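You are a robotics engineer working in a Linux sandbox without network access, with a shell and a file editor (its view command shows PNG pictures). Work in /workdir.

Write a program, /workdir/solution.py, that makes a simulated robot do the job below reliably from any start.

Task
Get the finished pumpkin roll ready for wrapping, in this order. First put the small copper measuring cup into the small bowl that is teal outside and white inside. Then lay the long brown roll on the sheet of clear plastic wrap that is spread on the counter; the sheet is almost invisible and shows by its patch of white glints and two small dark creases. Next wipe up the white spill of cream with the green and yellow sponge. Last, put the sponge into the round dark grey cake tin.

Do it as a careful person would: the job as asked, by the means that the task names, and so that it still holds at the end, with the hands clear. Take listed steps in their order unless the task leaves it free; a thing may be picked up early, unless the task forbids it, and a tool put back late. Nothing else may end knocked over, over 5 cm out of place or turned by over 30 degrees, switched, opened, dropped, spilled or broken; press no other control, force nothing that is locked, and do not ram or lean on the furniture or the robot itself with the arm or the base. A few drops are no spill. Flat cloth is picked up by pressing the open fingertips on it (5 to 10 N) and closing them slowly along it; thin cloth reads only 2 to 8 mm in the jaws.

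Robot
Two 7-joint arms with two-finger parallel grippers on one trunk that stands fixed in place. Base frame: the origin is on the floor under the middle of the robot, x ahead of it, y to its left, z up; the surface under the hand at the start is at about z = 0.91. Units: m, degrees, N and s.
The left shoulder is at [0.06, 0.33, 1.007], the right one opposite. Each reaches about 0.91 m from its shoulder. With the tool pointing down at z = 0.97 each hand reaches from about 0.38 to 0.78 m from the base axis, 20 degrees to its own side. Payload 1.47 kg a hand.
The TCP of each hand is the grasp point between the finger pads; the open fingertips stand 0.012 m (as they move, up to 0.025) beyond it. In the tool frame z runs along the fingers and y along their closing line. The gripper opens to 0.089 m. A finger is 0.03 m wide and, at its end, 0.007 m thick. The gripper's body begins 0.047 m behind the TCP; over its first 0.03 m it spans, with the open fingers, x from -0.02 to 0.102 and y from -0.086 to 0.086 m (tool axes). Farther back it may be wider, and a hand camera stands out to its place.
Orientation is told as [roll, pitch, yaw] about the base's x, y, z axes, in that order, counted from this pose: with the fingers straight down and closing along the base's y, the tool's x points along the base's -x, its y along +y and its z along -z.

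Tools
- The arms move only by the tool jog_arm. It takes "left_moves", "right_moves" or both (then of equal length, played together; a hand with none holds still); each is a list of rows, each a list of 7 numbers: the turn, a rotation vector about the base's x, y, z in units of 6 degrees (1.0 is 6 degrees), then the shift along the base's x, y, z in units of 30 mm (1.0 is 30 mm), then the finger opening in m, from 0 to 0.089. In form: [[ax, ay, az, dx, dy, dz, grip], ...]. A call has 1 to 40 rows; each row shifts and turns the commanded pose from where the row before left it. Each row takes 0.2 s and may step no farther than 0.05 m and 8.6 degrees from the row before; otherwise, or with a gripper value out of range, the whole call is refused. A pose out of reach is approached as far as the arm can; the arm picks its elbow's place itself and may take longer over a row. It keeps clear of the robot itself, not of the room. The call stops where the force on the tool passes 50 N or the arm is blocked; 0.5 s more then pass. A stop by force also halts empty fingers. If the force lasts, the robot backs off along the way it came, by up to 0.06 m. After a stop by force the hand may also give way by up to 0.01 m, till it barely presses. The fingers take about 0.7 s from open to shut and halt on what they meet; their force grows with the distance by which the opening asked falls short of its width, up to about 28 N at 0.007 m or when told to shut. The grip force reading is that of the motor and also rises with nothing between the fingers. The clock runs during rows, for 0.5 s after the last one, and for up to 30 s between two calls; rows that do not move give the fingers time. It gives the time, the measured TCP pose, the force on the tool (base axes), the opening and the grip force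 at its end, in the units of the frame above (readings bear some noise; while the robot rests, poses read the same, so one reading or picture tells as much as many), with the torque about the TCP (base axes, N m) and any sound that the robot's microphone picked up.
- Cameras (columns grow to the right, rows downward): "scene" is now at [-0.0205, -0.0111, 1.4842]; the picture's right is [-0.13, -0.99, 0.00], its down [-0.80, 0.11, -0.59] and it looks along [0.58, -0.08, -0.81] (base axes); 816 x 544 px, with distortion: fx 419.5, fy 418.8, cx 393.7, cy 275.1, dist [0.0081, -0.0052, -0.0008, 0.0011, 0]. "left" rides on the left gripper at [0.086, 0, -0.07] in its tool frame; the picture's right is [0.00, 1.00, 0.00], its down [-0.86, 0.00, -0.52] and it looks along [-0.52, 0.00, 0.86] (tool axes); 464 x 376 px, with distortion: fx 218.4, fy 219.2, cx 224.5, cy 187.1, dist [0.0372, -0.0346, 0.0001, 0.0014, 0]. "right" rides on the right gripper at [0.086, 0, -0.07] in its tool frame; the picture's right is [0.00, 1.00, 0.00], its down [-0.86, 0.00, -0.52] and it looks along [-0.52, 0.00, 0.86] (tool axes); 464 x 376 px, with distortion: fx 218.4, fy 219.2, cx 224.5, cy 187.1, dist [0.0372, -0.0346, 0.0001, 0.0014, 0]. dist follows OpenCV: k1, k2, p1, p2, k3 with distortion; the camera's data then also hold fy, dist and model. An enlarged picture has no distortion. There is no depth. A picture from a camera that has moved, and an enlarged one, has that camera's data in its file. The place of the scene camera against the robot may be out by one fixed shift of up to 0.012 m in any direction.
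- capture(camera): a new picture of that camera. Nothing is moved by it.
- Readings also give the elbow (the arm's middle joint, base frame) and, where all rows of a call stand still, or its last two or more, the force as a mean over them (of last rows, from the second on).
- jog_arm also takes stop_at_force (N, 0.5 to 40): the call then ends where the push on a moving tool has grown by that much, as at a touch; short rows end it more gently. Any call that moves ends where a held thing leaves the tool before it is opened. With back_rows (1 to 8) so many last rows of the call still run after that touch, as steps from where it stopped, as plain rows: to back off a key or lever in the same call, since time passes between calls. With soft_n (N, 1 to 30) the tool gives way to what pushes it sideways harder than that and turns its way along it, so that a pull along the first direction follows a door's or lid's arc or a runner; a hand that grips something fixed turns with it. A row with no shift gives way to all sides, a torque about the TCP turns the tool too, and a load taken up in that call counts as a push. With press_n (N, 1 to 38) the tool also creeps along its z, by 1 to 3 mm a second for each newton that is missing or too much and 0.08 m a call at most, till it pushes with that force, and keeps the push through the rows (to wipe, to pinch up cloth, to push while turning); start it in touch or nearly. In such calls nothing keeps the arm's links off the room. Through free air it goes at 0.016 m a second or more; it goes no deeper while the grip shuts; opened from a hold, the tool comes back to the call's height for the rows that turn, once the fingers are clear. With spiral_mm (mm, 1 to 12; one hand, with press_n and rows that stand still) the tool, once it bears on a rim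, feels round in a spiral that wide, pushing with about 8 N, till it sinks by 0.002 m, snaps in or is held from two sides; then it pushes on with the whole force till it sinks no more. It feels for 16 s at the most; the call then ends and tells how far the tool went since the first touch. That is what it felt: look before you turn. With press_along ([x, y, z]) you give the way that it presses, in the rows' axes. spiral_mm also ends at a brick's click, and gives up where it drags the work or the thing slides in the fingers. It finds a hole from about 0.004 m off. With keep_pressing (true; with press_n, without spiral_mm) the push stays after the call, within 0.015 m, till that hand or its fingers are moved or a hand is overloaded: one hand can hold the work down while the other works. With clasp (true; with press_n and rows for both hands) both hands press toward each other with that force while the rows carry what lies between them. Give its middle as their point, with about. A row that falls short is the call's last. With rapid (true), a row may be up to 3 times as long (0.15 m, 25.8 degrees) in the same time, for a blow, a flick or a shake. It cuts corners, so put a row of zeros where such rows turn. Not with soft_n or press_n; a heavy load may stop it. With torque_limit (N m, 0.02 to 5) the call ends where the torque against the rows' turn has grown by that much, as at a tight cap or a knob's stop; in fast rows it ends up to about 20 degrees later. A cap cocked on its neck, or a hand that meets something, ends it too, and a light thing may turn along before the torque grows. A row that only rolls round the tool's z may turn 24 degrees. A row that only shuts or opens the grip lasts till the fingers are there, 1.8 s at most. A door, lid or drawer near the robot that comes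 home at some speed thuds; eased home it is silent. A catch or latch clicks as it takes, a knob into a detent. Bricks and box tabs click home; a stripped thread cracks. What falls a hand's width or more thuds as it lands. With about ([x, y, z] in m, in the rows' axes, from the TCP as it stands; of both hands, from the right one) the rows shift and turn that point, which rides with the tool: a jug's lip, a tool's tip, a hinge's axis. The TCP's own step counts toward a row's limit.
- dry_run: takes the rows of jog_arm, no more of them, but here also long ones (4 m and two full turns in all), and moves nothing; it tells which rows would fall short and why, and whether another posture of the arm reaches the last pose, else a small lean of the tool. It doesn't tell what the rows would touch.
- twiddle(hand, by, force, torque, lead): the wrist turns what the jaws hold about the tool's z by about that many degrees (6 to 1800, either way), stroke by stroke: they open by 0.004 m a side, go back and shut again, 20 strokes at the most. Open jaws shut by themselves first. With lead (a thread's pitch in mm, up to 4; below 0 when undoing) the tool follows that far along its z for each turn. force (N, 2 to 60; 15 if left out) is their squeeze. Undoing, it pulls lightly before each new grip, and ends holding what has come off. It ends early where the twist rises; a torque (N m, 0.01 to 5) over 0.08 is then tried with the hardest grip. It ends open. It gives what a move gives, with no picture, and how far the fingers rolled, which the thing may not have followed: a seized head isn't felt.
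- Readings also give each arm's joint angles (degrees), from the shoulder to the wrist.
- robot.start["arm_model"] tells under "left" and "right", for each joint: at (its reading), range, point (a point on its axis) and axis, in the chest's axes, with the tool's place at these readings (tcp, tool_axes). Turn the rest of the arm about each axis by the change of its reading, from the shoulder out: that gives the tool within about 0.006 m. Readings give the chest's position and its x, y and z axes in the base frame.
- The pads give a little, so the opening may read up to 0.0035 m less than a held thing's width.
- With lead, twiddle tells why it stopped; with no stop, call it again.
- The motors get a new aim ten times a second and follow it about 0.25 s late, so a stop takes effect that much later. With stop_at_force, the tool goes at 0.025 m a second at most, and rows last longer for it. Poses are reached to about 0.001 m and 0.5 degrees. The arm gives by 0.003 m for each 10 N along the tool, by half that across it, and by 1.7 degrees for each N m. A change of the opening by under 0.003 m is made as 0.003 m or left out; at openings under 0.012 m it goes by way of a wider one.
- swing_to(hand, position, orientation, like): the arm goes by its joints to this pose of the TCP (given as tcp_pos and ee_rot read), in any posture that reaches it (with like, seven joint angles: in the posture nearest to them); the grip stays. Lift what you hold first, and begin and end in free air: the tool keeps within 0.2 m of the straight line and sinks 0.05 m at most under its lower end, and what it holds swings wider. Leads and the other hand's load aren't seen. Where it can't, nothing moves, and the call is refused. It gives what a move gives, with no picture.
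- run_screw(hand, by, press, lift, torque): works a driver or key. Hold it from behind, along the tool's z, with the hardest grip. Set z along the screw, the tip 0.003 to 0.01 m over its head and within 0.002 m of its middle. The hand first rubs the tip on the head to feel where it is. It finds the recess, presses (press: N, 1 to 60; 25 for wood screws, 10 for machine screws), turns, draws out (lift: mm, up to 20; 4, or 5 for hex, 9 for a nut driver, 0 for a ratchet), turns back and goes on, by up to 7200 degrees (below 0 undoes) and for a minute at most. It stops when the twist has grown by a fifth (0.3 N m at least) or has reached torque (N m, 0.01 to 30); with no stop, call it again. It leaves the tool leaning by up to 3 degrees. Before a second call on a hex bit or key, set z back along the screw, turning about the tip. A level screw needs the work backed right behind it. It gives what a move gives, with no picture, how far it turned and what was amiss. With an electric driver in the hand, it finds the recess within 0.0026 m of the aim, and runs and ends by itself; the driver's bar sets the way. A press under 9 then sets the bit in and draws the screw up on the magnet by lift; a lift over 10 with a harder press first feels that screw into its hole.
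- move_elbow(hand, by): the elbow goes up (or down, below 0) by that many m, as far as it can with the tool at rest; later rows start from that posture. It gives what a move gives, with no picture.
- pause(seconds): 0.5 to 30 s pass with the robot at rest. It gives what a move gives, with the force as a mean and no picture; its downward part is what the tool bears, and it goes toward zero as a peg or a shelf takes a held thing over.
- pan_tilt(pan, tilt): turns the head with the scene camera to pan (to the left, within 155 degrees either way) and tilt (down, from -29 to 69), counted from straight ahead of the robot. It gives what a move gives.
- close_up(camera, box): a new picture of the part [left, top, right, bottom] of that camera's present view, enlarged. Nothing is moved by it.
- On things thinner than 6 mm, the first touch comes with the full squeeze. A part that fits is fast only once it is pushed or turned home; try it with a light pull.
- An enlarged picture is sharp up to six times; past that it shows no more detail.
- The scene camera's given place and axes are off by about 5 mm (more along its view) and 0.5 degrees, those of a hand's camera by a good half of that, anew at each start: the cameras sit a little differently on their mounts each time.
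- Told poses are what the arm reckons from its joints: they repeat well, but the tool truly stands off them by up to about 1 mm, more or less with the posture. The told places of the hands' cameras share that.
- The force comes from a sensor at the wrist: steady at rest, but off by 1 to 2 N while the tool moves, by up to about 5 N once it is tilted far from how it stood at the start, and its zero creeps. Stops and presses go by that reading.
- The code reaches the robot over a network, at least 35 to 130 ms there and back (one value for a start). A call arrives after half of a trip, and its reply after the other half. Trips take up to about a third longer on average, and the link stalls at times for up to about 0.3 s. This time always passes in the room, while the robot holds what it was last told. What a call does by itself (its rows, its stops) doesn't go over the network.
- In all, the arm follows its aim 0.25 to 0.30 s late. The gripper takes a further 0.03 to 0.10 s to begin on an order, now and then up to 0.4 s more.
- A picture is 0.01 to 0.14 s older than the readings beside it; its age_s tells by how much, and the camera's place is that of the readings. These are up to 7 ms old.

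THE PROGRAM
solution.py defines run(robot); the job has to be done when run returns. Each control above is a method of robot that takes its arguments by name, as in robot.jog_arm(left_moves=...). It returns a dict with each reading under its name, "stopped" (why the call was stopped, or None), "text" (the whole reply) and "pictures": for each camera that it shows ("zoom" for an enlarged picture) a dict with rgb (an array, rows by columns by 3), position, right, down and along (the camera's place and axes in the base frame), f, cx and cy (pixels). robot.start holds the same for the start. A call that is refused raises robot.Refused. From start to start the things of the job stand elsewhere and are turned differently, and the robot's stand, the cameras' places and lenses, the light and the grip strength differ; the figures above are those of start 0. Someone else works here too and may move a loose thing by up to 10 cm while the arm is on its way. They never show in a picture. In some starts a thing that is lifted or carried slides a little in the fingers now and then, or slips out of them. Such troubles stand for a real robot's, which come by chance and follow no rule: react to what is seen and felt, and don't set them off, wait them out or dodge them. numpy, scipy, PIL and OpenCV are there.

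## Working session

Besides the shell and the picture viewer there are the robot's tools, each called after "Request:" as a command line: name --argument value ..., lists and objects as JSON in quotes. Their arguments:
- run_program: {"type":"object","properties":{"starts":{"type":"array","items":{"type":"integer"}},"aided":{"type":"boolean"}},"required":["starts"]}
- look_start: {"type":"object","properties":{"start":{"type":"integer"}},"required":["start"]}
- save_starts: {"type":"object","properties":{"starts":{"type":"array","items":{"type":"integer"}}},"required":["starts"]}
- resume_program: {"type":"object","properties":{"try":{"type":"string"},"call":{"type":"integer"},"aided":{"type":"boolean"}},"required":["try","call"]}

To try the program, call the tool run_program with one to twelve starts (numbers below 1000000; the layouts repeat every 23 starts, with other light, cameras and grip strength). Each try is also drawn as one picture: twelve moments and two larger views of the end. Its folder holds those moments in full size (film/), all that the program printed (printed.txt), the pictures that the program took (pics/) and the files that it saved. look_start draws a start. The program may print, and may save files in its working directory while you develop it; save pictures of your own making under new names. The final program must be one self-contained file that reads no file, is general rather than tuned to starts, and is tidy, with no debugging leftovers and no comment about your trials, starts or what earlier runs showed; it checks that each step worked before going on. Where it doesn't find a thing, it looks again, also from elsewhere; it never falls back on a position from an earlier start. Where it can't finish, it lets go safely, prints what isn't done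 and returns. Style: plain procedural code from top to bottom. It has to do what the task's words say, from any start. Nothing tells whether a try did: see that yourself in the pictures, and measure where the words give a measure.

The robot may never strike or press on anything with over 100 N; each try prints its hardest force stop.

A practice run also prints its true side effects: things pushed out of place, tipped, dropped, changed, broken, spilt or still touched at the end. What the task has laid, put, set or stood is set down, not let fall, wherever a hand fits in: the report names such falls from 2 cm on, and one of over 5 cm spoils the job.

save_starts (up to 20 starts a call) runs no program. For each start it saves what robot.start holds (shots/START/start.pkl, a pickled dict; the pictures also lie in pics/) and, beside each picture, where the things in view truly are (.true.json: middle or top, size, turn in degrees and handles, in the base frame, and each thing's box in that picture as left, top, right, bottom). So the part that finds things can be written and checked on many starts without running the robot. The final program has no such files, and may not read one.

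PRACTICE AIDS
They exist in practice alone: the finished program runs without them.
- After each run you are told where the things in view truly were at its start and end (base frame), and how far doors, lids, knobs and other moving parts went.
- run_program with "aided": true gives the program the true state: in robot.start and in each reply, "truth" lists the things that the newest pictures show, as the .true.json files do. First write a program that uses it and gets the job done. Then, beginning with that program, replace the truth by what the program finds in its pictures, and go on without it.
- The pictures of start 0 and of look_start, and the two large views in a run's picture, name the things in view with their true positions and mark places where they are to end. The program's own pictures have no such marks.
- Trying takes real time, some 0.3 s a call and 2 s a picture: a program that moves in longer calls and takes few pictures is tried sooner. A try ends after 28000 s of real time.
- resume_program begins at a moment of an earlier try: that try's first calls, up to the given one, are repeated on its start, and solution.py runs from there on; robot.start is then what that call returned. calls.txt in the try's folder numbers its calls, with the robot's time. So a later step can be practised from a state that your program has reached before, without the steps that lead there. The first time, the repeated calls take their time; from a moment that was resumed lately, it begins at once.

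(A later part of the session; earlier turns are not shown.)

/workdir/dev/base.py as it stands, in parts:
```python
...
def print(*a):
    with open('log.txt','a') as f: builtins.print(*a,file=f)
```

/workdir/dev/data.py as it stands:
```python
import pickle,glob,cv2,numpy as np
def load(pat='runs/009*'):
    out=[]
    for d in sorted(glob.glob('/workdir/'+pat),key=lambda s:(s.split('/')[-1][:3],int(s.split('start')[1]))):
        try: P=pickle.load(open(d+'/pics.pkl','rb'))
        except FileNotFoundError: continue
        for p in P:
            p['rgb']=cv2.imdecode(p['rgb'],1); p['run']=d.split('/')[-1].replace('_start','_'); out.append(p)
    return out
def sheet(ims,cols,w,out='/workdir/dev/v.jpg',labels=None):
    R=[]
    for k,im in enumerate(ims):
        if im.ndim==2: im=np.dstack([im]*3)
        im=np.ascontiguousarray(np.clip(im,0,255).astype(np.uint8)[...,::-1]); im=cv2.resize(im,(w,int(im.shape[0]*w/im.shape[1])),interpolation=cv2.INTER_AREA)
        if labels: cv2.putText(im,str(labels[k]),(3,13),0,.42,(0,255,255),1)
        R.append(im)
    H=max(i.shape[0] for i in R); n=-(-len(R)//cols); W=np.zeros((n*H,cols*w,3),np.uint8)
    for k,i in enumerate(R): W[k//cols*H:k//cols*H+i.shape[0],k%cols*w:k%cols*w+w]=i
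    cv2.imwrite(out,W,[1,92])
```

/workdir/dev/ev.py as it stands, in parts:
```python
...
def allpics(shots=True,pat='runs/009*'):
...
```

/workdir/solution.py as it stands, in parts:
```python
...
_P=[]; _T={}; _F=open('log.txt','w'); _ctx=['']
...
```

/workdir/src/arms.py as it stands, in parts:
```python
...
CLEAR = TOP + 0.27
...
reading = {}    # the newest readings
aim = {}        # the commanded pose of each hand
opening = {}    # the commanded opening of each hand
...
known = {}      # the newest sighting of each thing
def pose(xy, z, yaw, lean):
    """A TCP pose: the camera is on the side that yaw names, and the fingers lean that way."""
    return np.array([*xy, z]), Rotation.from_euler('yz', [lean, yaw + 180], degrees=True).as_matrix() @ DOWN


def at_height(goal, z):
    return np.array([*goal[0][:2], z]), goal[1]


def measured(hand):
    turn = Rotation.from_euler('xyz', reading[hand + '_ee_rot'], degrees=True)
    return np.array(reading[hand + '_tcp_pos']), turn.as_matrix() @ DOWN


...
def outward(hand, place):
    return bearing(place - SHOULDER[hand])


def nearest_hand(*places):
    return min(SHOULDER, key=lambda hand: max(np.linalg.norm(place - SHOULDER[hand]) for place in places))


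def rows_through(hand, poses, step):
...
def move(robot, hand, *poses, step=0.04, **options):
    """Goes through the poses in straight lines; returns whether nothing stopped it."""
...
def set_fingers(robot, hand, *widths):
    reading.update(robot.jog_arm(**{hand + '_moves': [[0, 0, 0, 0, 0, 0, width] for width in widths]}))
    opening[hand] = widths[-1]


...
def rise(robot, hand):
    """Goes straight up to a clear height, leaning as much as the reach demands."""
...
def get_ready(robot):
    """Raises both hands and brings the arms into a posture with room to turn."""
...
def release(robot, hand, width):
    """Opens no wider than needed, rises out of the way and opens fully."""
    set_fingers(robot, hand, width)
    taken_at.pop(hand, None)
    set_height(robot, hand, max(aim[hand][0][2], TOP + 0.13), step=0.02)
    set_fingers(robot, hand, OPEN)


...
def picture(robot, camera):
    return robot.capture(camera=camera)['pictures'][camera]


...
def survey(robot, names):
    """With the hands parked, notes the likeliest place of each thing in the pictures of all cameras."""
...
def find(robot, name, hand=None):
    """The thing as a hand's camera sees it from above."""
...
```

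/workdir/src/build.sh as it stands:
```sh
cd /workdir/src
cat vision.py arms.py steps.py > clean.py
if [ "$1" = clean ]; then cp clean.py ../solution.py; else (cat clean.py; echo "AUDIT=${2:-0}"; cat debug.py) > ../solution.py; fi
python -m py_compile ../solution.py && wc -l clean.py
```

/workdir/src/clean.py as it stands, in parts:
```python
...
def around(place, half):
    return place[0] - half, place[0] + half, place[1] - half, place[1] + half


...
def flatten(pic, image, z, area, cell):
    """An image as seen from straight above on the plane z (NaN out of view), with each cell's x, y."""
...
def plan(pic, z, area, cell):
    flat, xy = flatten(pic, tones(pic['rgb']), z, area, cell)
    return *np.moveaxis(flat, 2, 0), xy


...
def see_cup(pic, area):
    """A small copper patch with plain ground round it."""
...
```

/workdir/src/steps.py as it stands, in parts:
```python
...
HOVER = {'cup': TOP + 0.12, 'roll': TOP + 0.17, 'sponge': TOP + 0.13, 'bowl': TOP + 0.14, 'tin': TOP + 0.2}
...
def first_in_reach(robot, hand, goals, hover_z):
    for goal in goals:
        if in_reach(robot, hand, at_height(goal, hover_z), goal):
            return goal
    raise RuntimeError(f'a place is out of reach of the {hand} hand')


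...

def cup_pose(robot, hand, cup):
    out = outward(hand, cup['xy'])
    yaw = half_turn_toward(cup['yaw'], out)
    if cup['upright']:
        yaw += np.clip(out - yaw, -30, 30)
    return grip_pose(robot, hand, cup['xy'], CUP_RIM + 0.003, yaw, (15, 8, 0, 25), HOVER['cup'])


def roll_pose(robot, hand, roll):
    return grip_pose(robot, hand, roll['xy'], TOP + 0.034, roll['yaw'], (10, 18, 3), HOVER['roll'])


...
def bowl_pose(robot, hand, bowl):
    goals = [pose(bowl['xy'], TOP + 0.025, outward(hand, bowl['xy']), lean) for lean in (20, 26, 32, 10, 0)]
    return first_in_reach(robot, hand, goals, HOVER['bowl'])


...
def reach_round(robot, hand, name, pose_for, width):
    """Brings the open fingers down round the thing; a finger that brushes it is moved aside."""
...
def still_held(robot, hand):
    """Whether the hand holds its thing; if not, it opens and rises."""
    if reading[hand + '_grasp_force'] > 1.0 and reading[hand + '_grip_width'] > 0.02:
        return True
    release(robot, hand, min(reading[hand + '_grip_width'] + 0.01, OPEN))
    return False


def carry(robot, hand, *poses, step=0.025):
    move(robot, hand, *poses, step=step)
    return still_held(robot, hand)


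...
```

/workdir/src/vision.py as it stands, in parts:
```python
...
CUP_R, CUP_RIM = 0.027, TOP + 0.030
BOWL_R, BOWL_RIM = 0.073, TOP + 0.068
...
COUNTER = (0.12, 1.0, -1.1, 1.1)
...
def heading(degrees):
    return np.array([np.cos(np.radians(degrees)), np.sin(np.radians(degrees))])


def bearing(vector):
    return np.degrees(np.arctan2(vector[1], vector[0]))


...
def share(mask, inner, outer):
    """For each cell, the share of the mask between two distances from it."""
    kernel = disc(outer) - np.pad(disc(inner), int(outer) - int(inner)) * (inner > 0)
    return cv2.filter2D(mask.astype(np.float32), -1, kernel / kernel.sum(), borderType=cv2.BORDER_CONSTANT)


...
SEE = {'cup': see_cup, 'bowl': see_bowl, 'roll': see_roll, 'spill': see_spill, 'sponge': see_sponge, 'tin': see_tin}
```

View /workdir/dev/v.jpg

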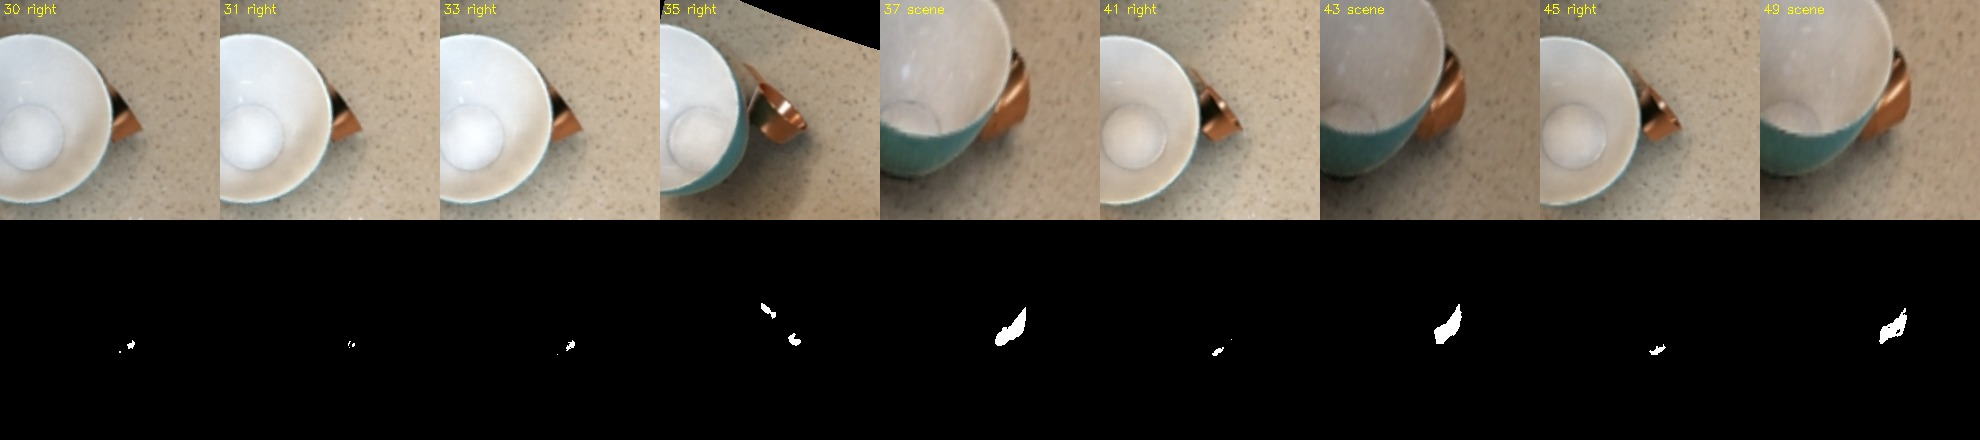

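```bash
cd /workdir/src; cp steps.py steps_v1.py; cp vision.py vision_v1.py; cp arms.py arms_v1.py; python - <<'E'
s=open('steps.py').read()
old=s[s.index('def cup_pose'):s.index('def roll_pose')]
new='''def off_the_bowl(place, least):
    """The place, moved out to the least distance from the bowl's middle if it is close beside the bowl."""
    away = place - known['bowl']['xy']
    gap = np.linalg.norm(away)
    return place + away / gap * (least - gap) if 0.05 < gap < least else place


def cup_pose(robot, hand, cup):
    """The pose with the least turn that leaves room between the jaws and both the handle and the bowl."""
    place, facing = off_the_bowl(cup['xy'], 0.088), bearing(aim[hand][1][:, 0])
    obstacles = [known['bowl']['xy'] + BOWL_R * heading(angle) for angle in range(0, 360, 5)]
    if cup['upright']:
        obstacles += [cup['xy'] + 0.042 * heading(cup['yaw'] + angle) for angle in (-12, 12)]
    costs = {}
    for turn in range(-180, 180, 10):
        along, across = ((obstacles - place) @ heading(facing + turn + side) for side in (0, 90))
        for lean in (15, 8, 0, 25):
            room = np.max([along - 0.015 - 0.0003 * lean, -along - 0.015 - 0.0006 * lean, abs(across) - 0.047], axis=0)
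            costs[facing + turn, lean] = abs(turn) + 2 * abs(lean - 15) - 12000 * min(room.min(), 0.006)
    z = CUP_RIM + (0.011 if np.linalg.norm(place - known['bowl']['xy']) < 0.05 else 0.003)
    return first_in_reach(robot, hand, [pose(place, z, *key) for key in sorted(costs, key=costs.get)], HOVER['cup'])


'''
s=s.replace(old,new)
open('steps.py','w').write(s)
E
cat > exp_drop.py <<'E'

import random
def _tr(k): return [t for n,t in _T.items() if k in n][0]
def _cup(pic,area):
    if _P: _P[-1].setdefault('want',[]).append(('cup',area))
    t=_tr('copper'); up=t['tilt']<30 or t['tilt']>150
    return dict(xy=np.array(t['centre'][:2])-(.009*heading(t['yaw']) if up else 0),yaw=t['yaw'],upright=up,score=.9)
def _sp(pic,area):
    if _P: _P[-1].setdefault('want',[]).append(('sponge',area))
    t=_tr('sponge'); c=np.array(t['corners'])[:,:2]; e=[c[i]-c[i-1] for i in range(4)]; l=max(e,key=np.linalg.norm)
    return dict(xy=np.array(t['centre'][:2]),yaw=bearing(l),score=.9)
SEE['cup']=_cup; SEE['sponge']=_sp
def drop(robot,hand,poses,step,frac,w):
    rows=[list(r) for r in rows_through(hand,poses,step)]; k=max(3,int(len(rows)*frac)); rows=rows[:k+2]
    for r in rows[k:]: r[6]=w
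    reading.update(robot.jog_arm(**{hand+'_moves':rows[:40]})); aim[hand]=measured(hand); opening[hand]=w
    release(robot,hand,w); picture(robot,'scene')
def _run(robot):
    rnd=random.Random(int(robot.start['right_tcp_pos'][0]*1e5))
    get_ready(robot); picture(robot,'scene'); survey(robot,SEE); hand='right'; home=known['cup']['xy']
    try:
      for k in range(9):
        find(robot,'bowl',hand); t=_tr('copper'); print('cup',t['centre'],t['tilt'],'gap %.3f'%np.linalg.norm(_cup(0,0)['xy']-known['bowl']['xy']),end=' ')
        if t['centre'][2]<.8: break
        inb=np.linalg.norm(_cup(0,0)['xy']-known['bowl']['xy'])<.05
        ok=reach_round(robot,hand,'cup',cup_pose,.072 if inb else .08); print('reach',ok,[round(v) for v in reading[hand+'_ee_rot']],end=' ')
        if not ok: print(); continue
        set_fingers(robot,hand,.066,.058,.045,.016); print('w',reading[hand+'_grip_width'],reading[hand+'_grasp_force'],end=' ')
        if not still_held(robot,hand): print(); continue
        p=aim[hand][0]; move(robot,hand,(np.array([*off_the_bowl(p[:2],.11),p[2]+.003]),aim[hand][1]),step=.015)
        print('lift',carry(robot,hand,at_height(aim[hand],HOVER['bowl'])),'bowl',_tr('cereal')['centre'],_tr('cereal')['tilt'])
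        if np.linalg.norm(p[:2]-known['bowl']['xy'])<.2: move(robot,hand,(np.array([*home,HOVER['bowl']]),aim[hand][1]),step=.025)
        over=at_height(bowl_pose(robot,hand,known['bowl']),HOVER['bowl'])
        drop(robot,hand,[over,at_height(over,HOVER['bowl']-.001)],.025,rnd.uniform(.2,1),reading[hand+'_grip_width']+.006)
    except RuntimeError as e: print(e)
    try:
      hand=nearest_hand(known['sponge']['xy'],known['tin']['xy'])
      for k in range(6):
        t=_tr('sponge'); print('sponge',t['centre'],t['top_z'],'gap %.3f'%np.linalg.norm(t['centre'][:2]-known['tin']['xy']),end=' ')
        if t['centre'][2]<.8: break
        ok=reach_round(robot,hand,'sponge',sponge_pose,.078); print('reach',ok,end=' ')
        if not ok: print(); continue
        set_fingers(robot,hand,.068,.058,.047 if t['top_z']<.96 else .02); print('lift',carry(robot,hand,at_height(aim[hand],HOVER['sponge'])))
        if hand not in taken_at: continue
        rise(robot,hand); to=known['spill']['xy'] if k%2==0 else known['tin']['xy']
        drop(robot,hand,[pose(to,CLEAR,outward(hand,to),5)],.04,rnd.uniform(.2,1),.066)
      find(robot,'sponge',hand)
    except RuntimeError as e: print(e)
E
sh build.sh dev; cat exp_drop.py >> ../solution.py
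```

```text
822 clean.py
```

Request:
run_program --starts '[1003,49,50,53,54,47]' --aided true

```text
start 1003: the program crashed; ended at 82 s after 83 calls; force stops 0; side effects: copper cup was dropped, not set down; sponge was laid on the spill, not wiped over it; copper measuring cup was let fall 8 cm into its place; picture: runs/017_start1003/film.png
truly, at the start (base frame, m): copper measuring cup middle [0.56, -0.474, 0.925], turned 125.0 degrees; cereal bowl middle [0.686, -0.216, 0.944], turned -177.0 degrees; pumpkin roll middle [0.38, -0.161, 0.946]; plastic wrap sheet middle [0.425, -0.396, 0.91], its own corners [[0.245, -0.245, 0.91], [0.312, -0.495, 0.91], [0.605, -0.545, 0.91], [0.536, -0.327, 0.91]], 96% lying open; sponge middle [0.3, 0.1, 0.926]; cake tin middle [0.343, 0.266, 0.947], turned 178.0 degrees; tap lever middle [0.545, -0.093, 0.967], turned to 0.0 degrees (shut 0.0, open 55.0)
truly, at the end (base frame, m): copper measuring cup middle [0.552, -0.365, 0.925], turned 163.0 degrees; cereal bowl middle [0.686, -0.216, 0.944], turned -177.0 degrees; pumpkin roll middle [0.38, -0.161, 0.946]; plastic wrap sheet middle [0.425, -0.396, 0.91], its own corners [[0.245, -0.245, 0.91], [0.312, -0.495, 0.91], [0.605, -0.545, 0.91], [0.536, -0.327, 0.91]], 96% lying open; sponge middle [0.3, 0.1, 0.926]; cake tin middle [0.343, 0.266, 0.947], turned 178.0 degrees; tap lever middle [0.545, -0.093, 0.967], turned to 0.0 degrees (shut 0.0, open 55.0)
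truly, parts that move: tap lever turns from 0 (shut) to 55 (open) degrees: 0 at the start, 0 to 0 on the way, 0 at the end
cup [0.56, -0.474, 0.925] 0 gap 0.292 reach True [0, 15, 153] w 0.0556 20.8 lift True bowl [0.686, -0.216, 0.944] 0
cup [0.687, -0.36, 0.925] 180 gap 0.148 reach True [0, 15, 177] w 0.05 20.2 lift True bowl [0.686, -0.216, 0.944] 0
cup [0.567, -0.365, 0.925] 180 gap 0.186 reach True [0, 15, 176] w 0.0519 20.6 lift False bowl [0.686, -0.216, 0.944] 0
Traceback (most recent call last):
  File "solution.py", line 874, in run
    try: _run(_R(robot))
         ~~~~^^^^^^^^^^^
  File "solution.py", line 909, in _run
    drop(robot,hand,[over,at_height(over,HOVER['bowl']-.001)],.025,rnd.uniform(.2,1),reading[hand+'_grip_width']+.006)
    ~~~~^^^^^^^^^^^^^^^^^^^^^^^^^^^^^^^^^^^^^^^^^^^^^^^^^^^^^^^^^^^^^^^^^^^^^^^^^^^^^^^^^^^^^^^^^^^^^^^^^^^^^^^^^^^^^^
  File "solution.py", line 891, in drop
    reading.update(robot.jog_arm(**{hand+'_moves':rows[:40]})); aim[hand]=measured(hand); opening[hand]=w
                   ~~~~~~~~~~~~~^^^^^^^^^^^^^^^^^^^^^^^^^^^^^
  File "solution.py", line 842, in g
    o=f(**k); s.n+=1; s.tr(o)
Refused: 0.09480000000000001 is not a number from 0 to 0.089

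start 49: the program ran to its end; ended at 357 s after 348 calls; force stops 0; side effects: sponge was dropped, not set down; copper cup was dropped, not set down; sponge was laid on the spill, not wiped over it; copper measuring cup was let fall 10 cm into its place; sponge was let fall 22 cm into its place; picture: runs/017_start49/film.png
truly, at the start (base frame, m): copper measuring cup middle [0.543, -0.252, 0.925], turned 80.0 degrees; cereal bowl middle [0.68, -0.22, 0.944], turned -90.0 degrees; pumpkin roll middle [0.38, -0.111, 0.946]; plastic wrap sheet middle [0.425, -0.346, 0.91], its own corners [[0.245, -0.195, 0.91], [0.312, -0.445, 0.91], [0.605, -0.495, 0.91], [0.536, -0.277, 0.91]], 96% lying open; sponge middle [0.373, 0.162, 0.926]; cake tin middle [0.361, 0.364, 0.947], turned 19.0 degrees; tap lever middle [0.545, -0.043, 0.967], turned to 0.0 degrees (shut 0.0, open 55.0)
truly, at the end (base frame, m): copper measuring cup middle [0.682, -0.22, 0.935], turned 127.0 degrees; cereal bowl middle [0.68, -0.22, 0.944], turned -90.0 degrees; pumpkin roll middle [0.38, -0.111, 0.946]; plastic wrap sheet middle [0.425, -0.345, 0.91], its own corners [[0.245, -0.195, 0.91], [0.312, -0.445, 0.91], [0.605, -0.495, 0.91], [0.563, -0.243, 0.91]], 96% lying open; sponge middle [0.364, 0.408, 0.947]; cake tin middle [0.361, 0.364, 0.947], turned 19.0 degrees
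truly, parts that move: tap lever turns from 0 (shut) to 55 (open) degrees: 0 at the start, 0 to 0 on the way, 0 at the end
cup [0.543, -0.252, 0.925] 0 gap 0.150 reach True [0, 15, -142] w 0.0563 27.4 lift True bowl [0.68, -0.22, 0.944] 0
cup [0.594, -0.203, 0.934] 39 gap 0.092 reach True [0, 0, 174] w 0.0739 27.5 lift True bowl [0.68, -0.22, 0.944] 0
cup [0.681, -0.218, 0.933] 0 gap 0.011 reach True [0, 15, -130] w 0.0563 28.0 lift True bowl [0.68, -0.22, 0.944] 0
cup [0.696, -0.209, 0.933] 0 gap 0.005 reach True [0, 15, -170] w 0.056 28.0 lift True bowl [0.68, -0.22, 0.944] 0
cup [0.696, -0.212, 0.933] 0 gap 0.003 reach True [0, 15, -170] w 0.055 27.9 lift True bowl [0.68, -0.22, 0.944] 0
cup [0.699, -0.211, 0.933] 0 gap 0.005 reach True [0, 15, -170] w 0.056 28.0 lift True bowl [0.68, -0.22, 0.944] 0
cup [0.675, -0.214, 0.933] 0 gap 0.019 reach True [0, 15, -170] w 0.055 27.7 lift True bowl [0.68, -0.22, 0.944] 0
cup [0.699, -0.216, 0.933] 0 gap 0.010 reach True [0, 15, -170] w 0.0563 27.6 lift True bowl [0.68, -0.22, 0.944] 0
cup [0.686, -0.217, 0.938] 168 gap 0.009 reach True [0, 15, 170] w 0.0509 26.8 lift True bowl [0.68, -0.22, 0.944] 0
sponge [0.373, 0.162, 0.926] 0.942 gap 0.206 reach True lift True
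sponge [0.347, 0.011, 0.926] 0.942 gap 0.357 reach True lift True
sponge [0.364, 0.408, 0.947] 0.979 gap 0.040 reach False 
sponge [0.364, 0.408, 0.947] 0.979 gap 0.040 reach False 
sponge [0.364, 0.408, 0.947] 0.979 gap 0.040 reach False 
sponge [0.364, 0.408, 0.947] 0.979 gap 0.040 reach False

start 50: the program ran to its end; ended at 379 s after 375 calls; force stops 0; side effects: sponge was dropped, not set down; copper cup was dropped, not set down; sponge was laid on the spill, not wiped over it; copper measuring cup was let fall 10 cm into its place; sponge was let fall 23 cm into its place; picture: runs/017_start50/film.png
truly, at the start (base frame, m): copper measuring cup middle [0.511, -0.33, 0.925], turned 21.0 degrees; cereal bowl middle [0.7, -0.421, 0.944], turned 76.0 degrees; pumpkin roll middle [0.38, -0.161, 0.946]; plastic wrap sheet middle [0.425, -0.396, 0.91], its own corners [[0.245, -0.245, 0.91], [0.312, -0.495, 0.91], [0.605, -0.545, 0.91], [0.536, -0.327, 0.91]], 96% lying open; sponge middle [0.259, 0.232, 0.926]; cake tin middle [0.449, 0.375, 0.947], turned 12.0 degrees; tap lever middle [0.545, -0.093, 0.967], turned to 0.0 degrees (shut 0.0, open 55.0)
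truly, at the end (base frame, m): copper measuring cup middle [0.586, -0.373, 0.925], turned -100.0 degrees; cereal bowl middle [0.7, -0.42, 0.944], turned 78.0 degrees; pumpkin roll middle [0.38, -0.161, 0.946]; plastic wrap sheet middle [0.425, -0.396, 0.91], its own corners [[0.245, -0.245, 0.91], [0.312, -0.495, 0.91], [0.605, -0.545, 0.91], [0.536, -0.327, 0.91]], 96% lying open; sponge middle [0.387, 0.224, 0.926]; cake tin middle [0.449, 0.375, 0.947], turned 12.0 degrees; tap lever middle [0.545, -0.093, 0.967], turned to 0.0 degrees (shut 0.0, open 55.0)
truly, parts that move: tap lever turns from 0 (shut) to 55 (open) degrees: 0 at the start, 0 to 0 on the way, 0 at the end
cup [0.511, -0.33, 0.925] 0 gap 0.216 reach True [0, 15, 179] w 0.056 22.3 lift True bowl [0.7, -0.421, 0.944] 0
cup [0.703, -0.408, 0.933] 0 gap 0.012 reach True [0, 15, 173] w 0.056 21.6 lift True bowl [0.7, -0.42, 0.944] 0
cup [0.561, -0.392, 0.925] 180 gap 0.131 reach True [0, 15, 173] w 0.048 21.7 lift True bowl [0.7, -0.42, 0.944] 0
cup [0.573, -0.262, 0.925] 180 gap 0.193 reach True [0, 15, 177] w 0.0492 20.8 lift True bowl [0.7, -0.42, 0.944] 0
cup [0.563, -0.349, 0.925] 0 gap 0.162 reach True [0, 15, 178] w 0.056 21.3 lift True bowl [0.7, -0.42, 0.944] 0
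cup [0.711, -0.428, 0.933] 0 gap 0.008 reach True [0, 15, 172] w 0.056 21.6 lift True bowl [0.7, -0.42, 0.944] 0
cup [0.709, -0.419, 0.933] 0 gap 0.004 reach True [0, 15, 172] w 0.056 21.5 lift True bowl [0.7, -0.42, 0.944] 0
cup [0.581, -0.371, 0.925] 0 gap 0.137 reach True [0, 15, 176] w 0.0564 22.0 lift True bowl [0.7, -0.42, 0.944] 0
cup [0.581, -0.385, 0.925] 0 gap 0.122 reach True [0, 8, -154] w 0.0564 21.4 lift True bowl [0.7, -0.42, 0.944] 0
sponge [0.259, 0.232, 0.926] 0.942 gap 0.241 reach True lift True
sponge [0.331, 0.07, 0.926] 0.942 gap 0.329 reach True lift True
sponge [0.377, 0.216, 0.926] 0.942 gap 0.177 reach True lift True
sponge [0.348, 0.079, 0.926] 0.942 gap 0.315 reach True lift True
sponge [0.387, 0.224, 0.926] 0.942 gap 0.165 reach False 
sponge [0.387, 0.224, 0.926] 0.942 gap 0.165 reach False

start 53: the program crashed; ended at 206 s after 194 calls; force stops 0; side effects: copper cup was dropped, not set down; sponge was laid on the spill, not wiped over it; copper measuring cup was let fall 7 cm into its place; picture: runs/017_start53/film.png
truly, at the start (base frame, m): copper measuring cup middle [0.448, -0.394, 0.925], turned -36.0 degrees; cereal bowl middle [0.657, -0.142, 0.944], turned 71.0 degrees; pumpkin roll middle [0.38, -0.161, 0.946]; plastic wrap sheet middle [0.425, -0.396, 0.91], its own corners [[0.245, -0.245, 0.91], [0.312, -0.495, 0.91], [0.605, -0.545, 0.91], [0.536, -0.327, 0.91]], 96% lying open; sponge middle [0.264, 0.171, 0.926]; cake tin middle [0.495, 0.302, 0.947], turned 160.0 degrees; tap lever middle [0.545, -0.093, 0.967], turned to 0.0 degrees (shut 0.0, open 55.0)
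truly, at the end (base frame, m): copper measuring cup middle [0.655, -0.138, 0.937], turned -113.0 degrees; cereal bowl middle [0.657, -0.141, 0.944], turned 71.0 degrees; pumpkin roll middle [0.38, -0.161, 0.946]; plastic wrap sheet middle [0.425, -0.396, 0.91], its own corners [[0.245, -0.245, 0.91], [0.312, -0.495, 0.91], [0.605, -0.545, 0.91], [0.542, -0.318, 0.91]], 96% lying open; sponge middle [0.264, 0.171, 0.926]; cake tin middle [0.495, 0.302, 0.947], turned 160.0 degrees; tap lever middle [0.545, -0.093, 0.967], turned to 0.0 degrees (shut 0.0, open 55.0)
truly, parts that move: tap lever turns from 0 (shut) to 55 (open) degrees: 0 at the start, 0 to 0 on the way, 0 at the end
cup [0.448, -0.394, 0.925] 0 gap 0.334 reach True [0, 15, 171] w 0.0551 26.5 lift True bowl [0.657, -0.142, 0.944] 0
cup [0.607, -0.25, 0.925] 0 gap 0.127 reach True [0, 15, -161] w 0.0564 28.0 lift True bowl [0.657, -0.142, 0.944] 0
cup [0.551, -0.242, 0.925] 0 gap 0.160 reach True [0, 15, -161] w 0.0564 27.9 lift True bowl [0.657, -0.142, 0.944] 0
cup [0.534, -0.316, 0.925] 180 gap 0.210 reach True [0, 15, -147] w 0.0496 25.8 lift True bowl [0.657, -0.142, 0.944] 0
cup [0.666, -0.122, 0.933] 0 gap 0.010 reach True [0, 15, -162] w 0.0564 27.6 lift True bowl [0.657, -0.142, 0.944] 0
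cup [0.532, -0.272, 0.925] 180 gap 0.177 reach True [0, 15, -173] w 0.0503 27.3 lift True bowl [0.657, -0.142, 0.944] 0
cup [0.655, -0.141, 0.936] 174 gap 0.005 reach True [0, 15, -162] w 0.05 26.2 lift False bowl [0.657, -0.141, 0.944] 0
Traceback (most recent call last):
  File "solution.py", line 874, in run
    try: _run(_R(robot))
         ~~~~^^^^^^^^^^^
  File "solution.py", line 909, in _run
    drop(robot,hand,[over,at_height(over,HOVER['bowl']-.001)],.025,rnd.uniform(.2,1),reading[hand+'_grip_width']+.006)
    ~~~~^^^^^^^^^^^^^^^^^^^^^^^^^^^^^^^^^^^^^^^^^^^^^^^^^^^^^^^^^^^^^^^^^^^^^^^^^^^^^^^^^^^^^^^^^^^^^^^^^^^^^^^^^^^^^^
  File "solution.py", line 891, in drop
    reading.update(robot.jog_arm(**{hand+'_moves':rows[:40]})); aim[hand]=measured(hand); opening[hand]=w
                   ~~~~~~~~~~~~~^^^^^^^^^^^^^^^^^^^^^^^^^^^^^
  File "solution.py", line 842, in g
    o=f(**k); s.n+=1; s.tr(o)
Refused: 0.0947 is not a number from 0 to 0.089

start 54: the program ran to its end; ended at 417 s after 381 calls; force stops 0; side effects: sponge was dropped, not set down; copper cup was dropped, not set down; sponge was laid on the spill, not wiped over it; copper measuring cup was let fall 10 cm into its place; sponge was let fall 23 cm into its place; picture: runs/017_start54/film.png
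truly, at the start (base frame, m): copper measuring cup middle [0.328, -0.314, 0.925], turned -165.0 degrees; cereal bowl middle [0.665, -0.098, 0.944], turned -83.0 degrees; pumpkin roll middle [0.38, -0.111, 0.946]; plastic wrap sheet middle [0.425, -0.346, 0.91], its own corners [[0.245, -0.195, 0.91], [0.312, -0.445, 0.91], [0.605, -0.495, 0.91], [0.536, -0.277, 0.91]], 96% lying open; sponge middle [0.255, 0.155, 0.926]; cake tin middle [0.448, 0.418, 0.947], turned -86.0 degrees; tap lever middle [0.545, -0.043, 0.967], turned to 0.0 degrees (shut 0.0, open 55.0)
truly, at the end (base frame, m): copper measuring cup middle [0.661, -0.099, 0.933], turned 27.0 degrees; cereal bowl middle [0.666, -0.098, 0.944], turned -82.0 degrees; pumpkin roll middle [0.381, -0.113, 0.945]; plastic wrap sheet middle [0.425, -0.346, 0.91], its own corners [[0.245, -0.195, 0.91], [0.312, -0.445, 0.91], [0.605, -0.495, 0.91], [0.536, -0.277, 0.91]], 96% lying open; sponge middle [0.356, 0.258, 0.926]; cake tin middle [0.448, 0.418, 0.947], turned -86.0 degrees; tap lever middle [0.545, -0.043, 0.967], turned to 0.0 degrees (shut 0.0, open 55.0)
truly, parts that move: tap lever turns from 0 (shut) to 55 (open) degrees: 0 at the start, 0 to 0 on the way, 0 at the end
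cup [0.328, -0.314, 0.925] 0 gap 0.395 reach True [0, 15, -176] w 0.0564 24.9 lift True bowl [0.665, -0.098, 0.944] 0
cup [0.661, -0.092, 0.933] 0 gap 0.007 reach True [-1, 15, -158] w 0.056 24.2 lift True bowl [0.665, -0.098, 0.944] 0
cup [0.571, -0.245, 0.934] 73 gap 0.181 reach True [0, 15, -171] w 0.0536 23.9 lift True bowl [0.665, -0.098, 0.944] 0
cup [0.584, -0.142, 0.941] 73 gap 0.096 reach True [0, 0, -160] w 0.0283 25.0 lift True bowl [0.666, -0.098, 0.944] 0
cup [0.38, -0.238, 0.932] 73 gap 0.323 reach True [0, 15, -164] w 0.0557 24.4 lift True bowl [0.666, -0.098, 0.944] 0
cup [0.589, -0.189, 0.925] 180 gap 0.117 reach True [0, 15, -125] w 0.0492 24.8 lift True bowl [0.666, -0.098, 0.944] 0
cup [0.43, -0.258, 0.925] 180 gap 0.282 reach True [0, 15, -138] w 0.0492 23.1 lift True bowl [0.666, -0.098, 0.944] 0
cup [0.509, -0.196, 0.925] 180 gap 0.182 reach True [0, 15, -163] w 0.05 24.5 lift True bowl [0.666, -0.098, 0.944] 0
cup [0.527, -0.158, 0.925] 0 gap 0.164 reach True [1, 15, -163] w 0.056 24.8 lift True bowl [0.666, -0.098, 0.944] 0
sponge [0.255, 0.155, 0.926] 0.942 gap 0.328 reach True lift True
sponge [0.312, 0.092, 0.926] 0.942 gap 0.355 reach True lift True
sponge [0.364, 0.273, 0.926] 0.942 gap 0.169 reach False 
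sponge [0.364, 0.273, 0.926] 0.942 gap 0.169 reach False 
sponge [0.364, 0.273, 0.926] 0.942 gap 0.169 reach True lift True
sponge [0.325, 0.093, 0.926] 0.942 gap 0.349 reach True lift True

start 47: the program ran to its end; ended at 301 s after 421 calls; force stops 0; side effects: copper cup is still touched; sponge was dropped, not set down; sponge was laid on the spill, not wiped over it; sponge was let fall 22 cm into its place; picture: runs/017_start47/film.png
truly, at the start (base frame, m): copper measuring cup middle [0.433, -0.484, 0.925], turned -7.0 degrees; cereal bowl middle [0.68, -0.27, 0.944], turned -90.0 degrees; pumpkin roll middle [0.38, -0.161, 0.946]; plastic wrap sheet middle [0.425, -0.396, 0.91], its own corners [[0.245, -0.245, 0.91], [0.312, -0.495, 0.91], [0.605, -0.545, 0.91], [0.536, -0.327, 0.91]], 96% lying open; sponge middle [0.28, 0.093, 0.926]; cake tin middle [0.309, 0.329, 0.947], turned -20.0 degrees; tap lever middle [0.545, -0.093, 0.967], turned to 0.0 degrees (shut 0.0, open 55.0)
truly, at the end (base frame, m): copper measuring cup middle [0.418, -0.327, 1.328], turned -165.0 degrees; cereal bowl middle [0.68, -0.27, 0.944], turned -90.0 degrees; pumpkin roll middle [0.38, -0.161, 0.946]; plastic wrap sheet middle [0.425, -0.396, 0.91], its own corners [[0.245, -0.245, 0.91], [0.312, -0.495, 0.91], [0.605, -0.545, 0.91], [0.536, -0.327, 0.91]], 96% lying open; sponge middle [0.33, 0.121, 0.926]; cake tin middle [0.309, 0.329, 0.947], turned -20.0 degrees; tap lever middle [0.545, -0.093, 0.967], turned to 0.0 degrees (shut 0.0, open 55.0)
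truly, parts that move: tap lever turns from 0 (shut) to 55 (open) degrees: 0 at the start, 0 to 0 on the way, 0 at the end
cup [0.433, -0.484, 0.925] 0 gap 0.331 reach True [0, 15, 157] w 0.0563 28.1 lift True bowl [0.68, -0.27, 0.944] 0
cup [0.484, -0.295, 0.93] 73 gap 0.196 reach True [0, 15, -176] w 0.0281 27.7 lift True bowl [0.68, -0.27, 0.944] 0
cup [0.528, -0.246, 1.182] 80 gap 0.151 reach False [0, 15, -164] 
cup [0.526, -0.246, 1.182] 80 gap 0.152 reach False [0, 15, -130] 
cup [0.526, -0.247, 1.183] 80 gap 0.154 a place is out of reach of the right hand
sponge [0.28, 0.093, 0.926] 0.942 gap 0.242 reach True lift True
sponge [0.312, 0.02, 0.926] 0.942 gap 0.312 reach True lift True
sponge [0.308, 0.344, 0.93] 0.946 gap 0.017 reach True lift True
sponge [0.353, -0.027, 0.926] 0.942 gap 0.360 reach True lift True
sponge [0.298, 0.307, 0.93] 0.946 gap 0.033 reach True lift True
sponge [0.368, -0.036, 0.926] 0.942 gap 0.371 reach True lift True
```

```bash
cd /workdir/dev; cat > t10.py <<'E'
from ev import *
P=[p for p in load('runs/017*') if p.get('want') and p['want'][0][0]=='cup' and p['tag'] in('find','home_in')]
ims=[];lab=[];seen=set()
for p in P:
    t=[t for k,t in p['all'].items() if 'copper' in k][0]; c=np.array(t['centre'][:2]); key=(p['run'],tuple(np.round(c,2)),p['tag'])
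    if t['tilt']<20 or t['centre'][2]>1 or key in seen: continue
    if np.linalg.norm(np.array(p['want'][0][1]).reshape(2,2).mean(1)-c)>.04: continue
    seen.add(key)
    f,_=V.flatten(p,p['rgb'].astype(np.float32),V.TOP+.025,V.around(c,.08),.001)
    r=V.see_cup(p,V.around(c,.2))
    ims.append(np.nan_to_num(f)[::-1,::-1]); lab.append('%s %d %.2f %d'%(p['run'][4:],t['tilt'],r['score'] if r and np.linalg.norm(r['xy']-c)<.03 else 0, r['upright'] if r else 0))
sheet(ims,10,160,labels=lab)
E
python t10.py; grep -n -B3 -A3 "left the tool" ../runs/017_start53/log.txt ../runs/017_start1003/log.txt | cut -c25-220
```

```text
txt-133-185 195.2 feel_down/set_height r [0.661, -0.134, 0.954] [0, 15, -162] F [-0.2, -0.1, 1.3] w 0.0717 0.0 STOP stopped in row 17 (right hand): the force on the tool changed by as much as was 
txt-134-186 197.2 run/_run/set_fingers r [0.661, -0.134, 0.956] [0, 15, -162] F [-1.0, -2.0, 2.3] w 0.05 26.2  
txt-135-187 198.0 run/_run r [0.66, -0.134, 0.957] [0, 15, -162] F [-0.8, -0.7, 0.0] w 0.0493 24.7  
txt:136:188 199.5 _run/carry r [0.66, -0.133, 1.049] [0, 15, -162] F [-0.1, 0.3, 0.3] w 0.016 0.1 STOP stopped in row 4 (right hand): the held thing left the tool; the commanded pose is now the 
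txt-137-189 200.5 still_held/release/set_fingers r [0.66, -0.133, 1.05] [0, 15, -162] F [-0.2, 0.3, 0.5] w 0.0258 0.1  
txt-138-190 201.4 release/set_height r [0.66, -0.133, 1.05] [0, 15, -162] F [-0.2, 0.4, 0.4] w 0.0258 0.1  
txt-139-191 202.8 still_held/release/set_fingers r [0.66, -0.133, 1.05] [0, 15, -162] F [-0.2, 0.4, 0.5] w 0.0887 0.1  

g.txt-61-75 75.2 run/_run/set_fingers r [0.576, -0.363, 0.944] [0, 15, 176] F [-0.2, -0.3, 0.4] w 0.0519 20.6  
g.txt-62-76 75.9 run/_run r [0.575, -0.363, 0.946] [0, 15, 176] F [0.3, -0.3, -0.6] w 0.0517 19.9  
g.txt-63-   TRUTH copper measuring cup [0.569, -0.366, 0.931] -> [0.554, -0.365, 0.929] 177
g.txt:64:77 77.3 _run/carry r [0.576, -0.363, 1.029] [0, 15, 176] F [0.3, -0.2, -0.1] w 0.0155 0.0 STOP stopped in row 5 (right hand): the held thing left the tool; the commanded pose is now the 
g.txt-65-   TRUTH copper measuring cup [0.554, -0.365, 0.929] -> [0.552, -0.365, 0.925] 180
g.txt-66-78 78.3 still_held/release/set_fingers r [0.576, -0.363, 1.029] [0, 15, 176] F [0.2, -0.1, 0.1] w 0.0256 0.1  
g.txt-67-79 79.0 release/set_height r [0.576, -0.363, 1.04] [0, 15, 176] F [0.0, 0.0, -0.2] w 0.0256 0.0  
```

View /workdir/dev/v.jpg

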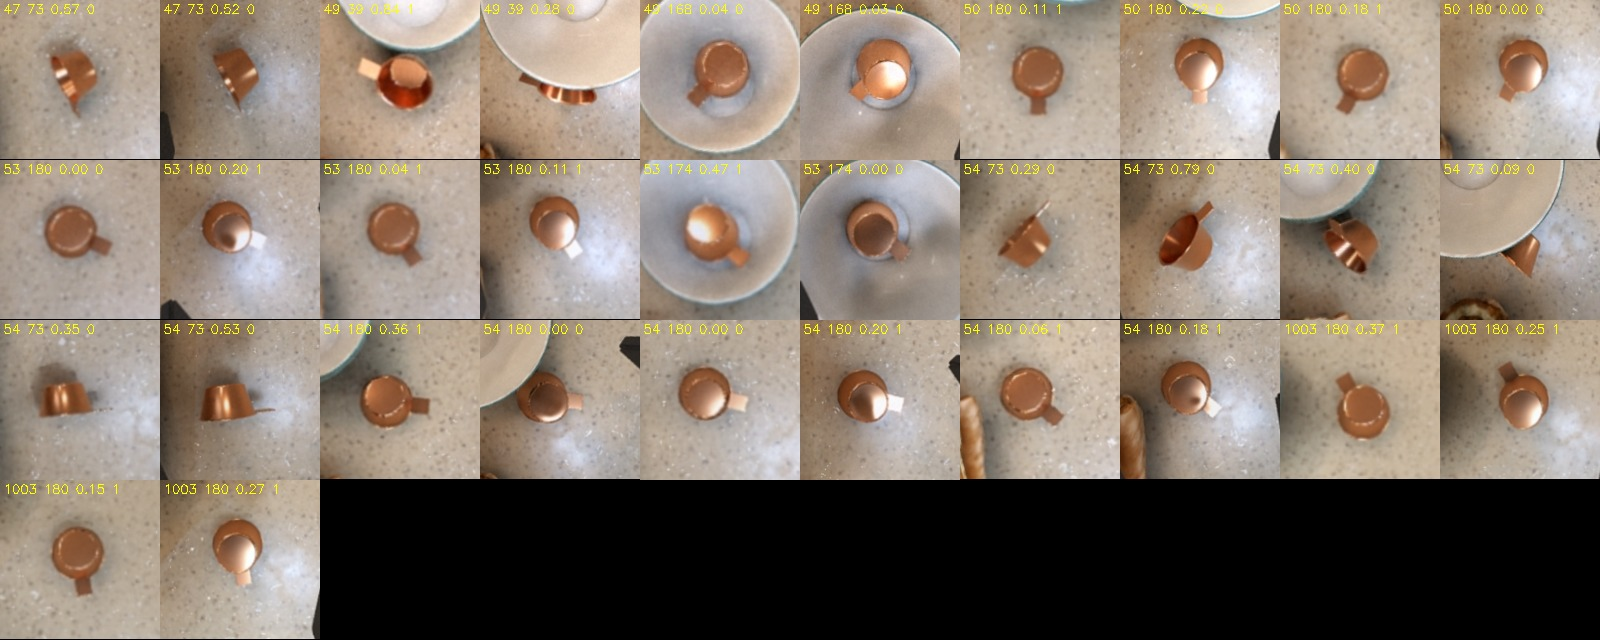

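```bash
cd /workdir/dev; cat > cupdata.py <<'E'
from ev import *
def cupset():
    try: return pickle.load(open('cupset.pkl','rb'))
    except FileNotFoundError: pass
    out=[];seen=set()
    for p in load('runs/01[4-7]*')+allpics():
        if p.get('zoom') or p['tag'] in('enlarged','wrapz','surveyz','drop'): continue
        t=[t for k,t in p['all'].items() if 'copper' in k]
        if not t: continue
        t=t[0]; c=np.array(t['centre'][:2])
        if t['centre'][2]>.945: continue
        w=p.get('want',[('',0)])[0]
        own=w[0]=='cup' and p['tag'] in('find','home_in','lies_in') and np.linalg.norm(np.array(w[1]).reshape(2,2).mean(1)-c)<.04
        key=(p['run'],tuple(np.round(c,2)),p['tag'],p['cam'],w[0])
        if key in seen: continue
        seen.add(key)
        if not own and p['tag'] not in('start','<listcomp>','survey','guesses') and hash(str(key))%4: continue
        if t['tilt']<30 or t['tilt']>150: c=c-.009*V.heading(t['yaw'])
        out.append(dict({k:v for k,v in p.items() if k not in('all','truth')},c=c,t=t,own=own,vis=any('copper' in k['name'] for k in p['truth'])))
    pickle.dump(out,open('cupset.pkl','wb')); return out
if __name__=='__main__':
    P=cupset(); print(len(P),sum(p['own'] for p in P))
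    for p in P:
        if p['own'] and p['t']['tilt']>20:
            red,blue,light,xy=V.plan(p,V.TOP+.022,V.around(p['c'],.03),.002); m=np.linalg.norm(xy-p['c'],axis=2)<.02
            print(p['run'],p['t']['tilt'],p['tag'],*[np.round(np.nanpercentile(a[m],[15,50,85]),2) for a in(red,blue,light)])
E
python cupdata.py
```

```text
536 141
017_47 73 home_in [0.1  0.36 0.41] [-0.4  -0.31 -0.06] [-0.69 -0.51 -0.13]
017_49 39 home_in [-0.04 -0.02  0.26] [-0.17  0.01  0.05] [-0.31  0.11  0.17]
017_49 168 find [0.21 0.28 0.33] [-0.24 -0.18 -0.12] [-0.56 -0.44 -0.27]
017_49 168 home_in [-0.12  0.17  0.29] [-0.25 -0.11  0.14] [-0.25  0.07  0.44]
017_50 180 home_in [-0.07  0.19  0.3 ] [-0.2  -0.08  0.08] [-0.57 -0.24  0.37]
017_50 180 home_in [0.05 0.22 0.31] [-0.23 -0.11  0.01] [-0.57 -0.34  0.19]
017_53 180 home_in [-0.03  0.2   0.28] [-0.15 -0.07  0.1 ] [-0.71 -0.42  0.29]
017_53 180 home_in [-0.04  0.18  0.29] [-0.18 -0.07  0.05] [-0.64 -0.28  0.3 ]
017_53 174 home_in [0.23 0.3  0.35] [-0.27 -0.2  -0.1 ] [-0.82 -0.72 -0.52]
017_54 73 home_in [-0.1   0.33  0.87] [-0.86 -0.29  0.14] [-1.52 -0.5  -0.11]
017_54 73 home_in [-0.04 -0.    0.36] [-0.32 -0.    0.06] [-0.73  0.08  0.11]
017_54 73 home_in [-0.02  0.37  0.43] [-0.42 -0.35  0.06] [-0.76 -0.54 -0.11]
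017_54 180 home_in [0.26 0.31 0.36] [-0.31 -0.21 -0.15] [-1.03 -0.78 -0.51]
017_54 180 home_in [-0.05  0.23  0.36] [-0.3  -0.11  0.08] [-0.88 -0.53  0.36]
017_54 180 home_in [0.05 0.23 0.32] [-0.22 -0.12 -0.01] [-0.74 -0.46  0.12]
017_1003 180 home_in [0.05 0.22 0.32] [-0.23 -0.11  0.01] [-0.68 -0.42  0.18]
017_1003 180 home_in [-0.01  0.21  0.32] [-0.24 -0.09  0.03] [-0.67 -0.38  0.29]
```

```bash
cd /workdir/dev; sed -i "s/p\['cam'\],w\[0\])/p['cam'],w[0],own)/" cupdata.py; rm cupset.pkl; python cupdata.py | grep -v home_in; cat > t11.py <<'E'
from cupdata import *
from vision import *
P=cupset()
def copperness(red, blue, light):
    return np.clip((red - 0.1) / 0.12, 0, 1) * (blue < 0) * (red > 0.04 - 0.62 * blue) * (red + 0.3 * light > -0.05)
def score_map(pic,area):
    cell = 0.003
    red, blue, light, xy = plan(pic, CUP_RIM - 0.008, area, cell)
    copper = np.nan_to_num(copperness(red, blue, light))
    plain = (abs(red + 0.04) < 0.18) & (blue > -0.25) & (light > -0.7)
    inside, ring = share(copper, 0, CUP_R / cell), (1.6 * CUP_R / cell, 2.2 * CUP_R / cell)
    return 1.3 * inside * np.clip(2 * share(plain, *ring) - 0.4, 0, 1) - 3 * share(copper, *ring), xy
if __name__=='__main__':
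  T=[];F=[]
  for p in P:
    s,xy=score_map(p,COUNTER); d=np.linalg.norm(xy-p['c'],axis=2)
    if p['own']: T.append((round(float(s[d<.03].max()),2),p['run'],p['tag'],p['t']['tilt']))
    s[d<.09]=0; k=np.unravel_index(s.argmax(),s.shape); F.append((round(float(s.max()),2),p['run'],p['cam'],p['tag'],np.round(xy[k],2).tolist()))
  print(*sorted(T)[:14],sep='\n'); print(*sorted(F)[::-1][:16],sep='\n')
E
python t11.py
```

```text
554 166
016_1003 73 find [-0.07  0.16  0.34] [-0.41 -0.18  0.06] [-1.92 -0.7   0.07]
017_47 73 find [0.11 0.36 0.41] [-0.38 -0.3  -0.05] [-0.65 -0.48 -0.13]
017_49 39 find [0.26 0.34 1.  ] [-0.93 -0.25 -0.2 ] [-1.52 -0.6  -0.19]
017_49 168 find [0.21 0.28 0.33] [-0.24 -0.18 -0.12] [-0.56 -0.44 -0.27]
017_50 180 find [0.27 0.32 0.35] [-0.28 -0.24 -0.18] [-0.57 -0.52 -0.41]
017_50 180 find [0.28 0.33 0.35] [-0.3  -0.27 -0.21] [-0.56 -0.51 -0.38]
017_53 180 find [0.23 0.31 0.34] [-0.26 -0.21 -0.13] [-0.57 -0.53 -0.36]
017_53 180 find [0.25 0.32 0.34] [-0.27 -0.23 -0.15] [-0.56 -0.52 -0.39]
017_53 174 find [-0.07  0.28  0.35] [-0.32 -0.25  0.07] [-0.43 -0.2   0.38]
017_54 73 find [-0.05  0.29  0.39] [-0.34 -0.24  0.07] [-0.64 -0.45 -0.08]
017_54 73 find [0.14 0.36 0.4 ] [-0.38 -0.31 -0.07] [-0.94 -0.63 -0.28]
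017_54 73 find [-0.05  0.27  0.41] [-0.4  -0.22  0.1 ] [-0.69 -0.41 -0.02]
017_54 180 find [0.31 0.36 0.37] [-0.33 -0.29 -0.24] [-0.62 -0.56 -0.45]
017_54 180 find [0.06 0.21 0.31] [-0.23 -0.11 -0.  ] [-0.55 -0.29  0.2 ]
017_54 180 find [0.27 0.32 0.36] [-0.28 -0.23 -0.17] [-0.6  -0.56 -0.47]
017_1003 180 find [0.31 0.37 0.38] [-0.33 -0.31 -0.24] [-0.61 -0.59 -0.44]
017_1003 180 find [0.28 0.34 0.36] [-0.3  -0.26 -0.2 ] [-0.61 -0.57 -0.45]
(0.35, '017_49', 'home_in', 39)
(0.46, '017_54', 'home_in', 73)
(0.52, '016_1003', 'find', 73)
(0.73, '014_10', 'find', 0)
(0.75, '015_57', 'home_in', 0)
(0.81, '017_47', 'home_in', 73)
(0.81, '017_54', 'find', 73)
(0.82, '017_50', 'home_in', 0)
(0.84, '015_58', 'home_in', 0)
(0.86, '017_50', 'home_in', 180)
(0.87, '017_47', 'find', 73)
(0.9, '017_53', 'home_in', 180)
(0.9, '017_54', 'home_in', 0)
(0.91, '015_53', 'home_in', 0)
(0.9, 's3', 'scene', 'start', [0.8, -0.82])
(0.81, '015_55', 'right', 'find', [0.2, -0.53])
(0.79, '014_14', 'right', 'find', [0.2, -0.51])
(0.78, '017_50', 'right', 'home_in', [0.43, -0.58])
(0.72, 's17', 'scene', 'start', [0.54, -0.99])
(0.69, '017_47', 'scene', 'survey', [0.77, -0.83])
(0.69, '014_17', 'scene', 'survey', [0.44, -0.99])
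(0.69, '009_6', 'scene', 'survey', [0.83, -0.82])
(0.67, '016_68', 'right', 'find', [0.61, -0.49])
(0.67, '016_2011', 'scene', 'survey', [0.17, 0.52])
(0.67, '009_17', 'scene', 'survey', [0.44, -0.99])
(0.66, 's19', 'scene', 'start', [0.79, -0.82])
(0.66, 's11', 'right', 'start', [0.8, -0.86])
(0.66, 's0', 'scene', 'start', [0.81, -0.85])
(0.66, '015_49', 'scene', 'survey', [0.8, -0.8])
(0.66, '015_47', 'scene', 'survey', [0.77, -0.83])
```

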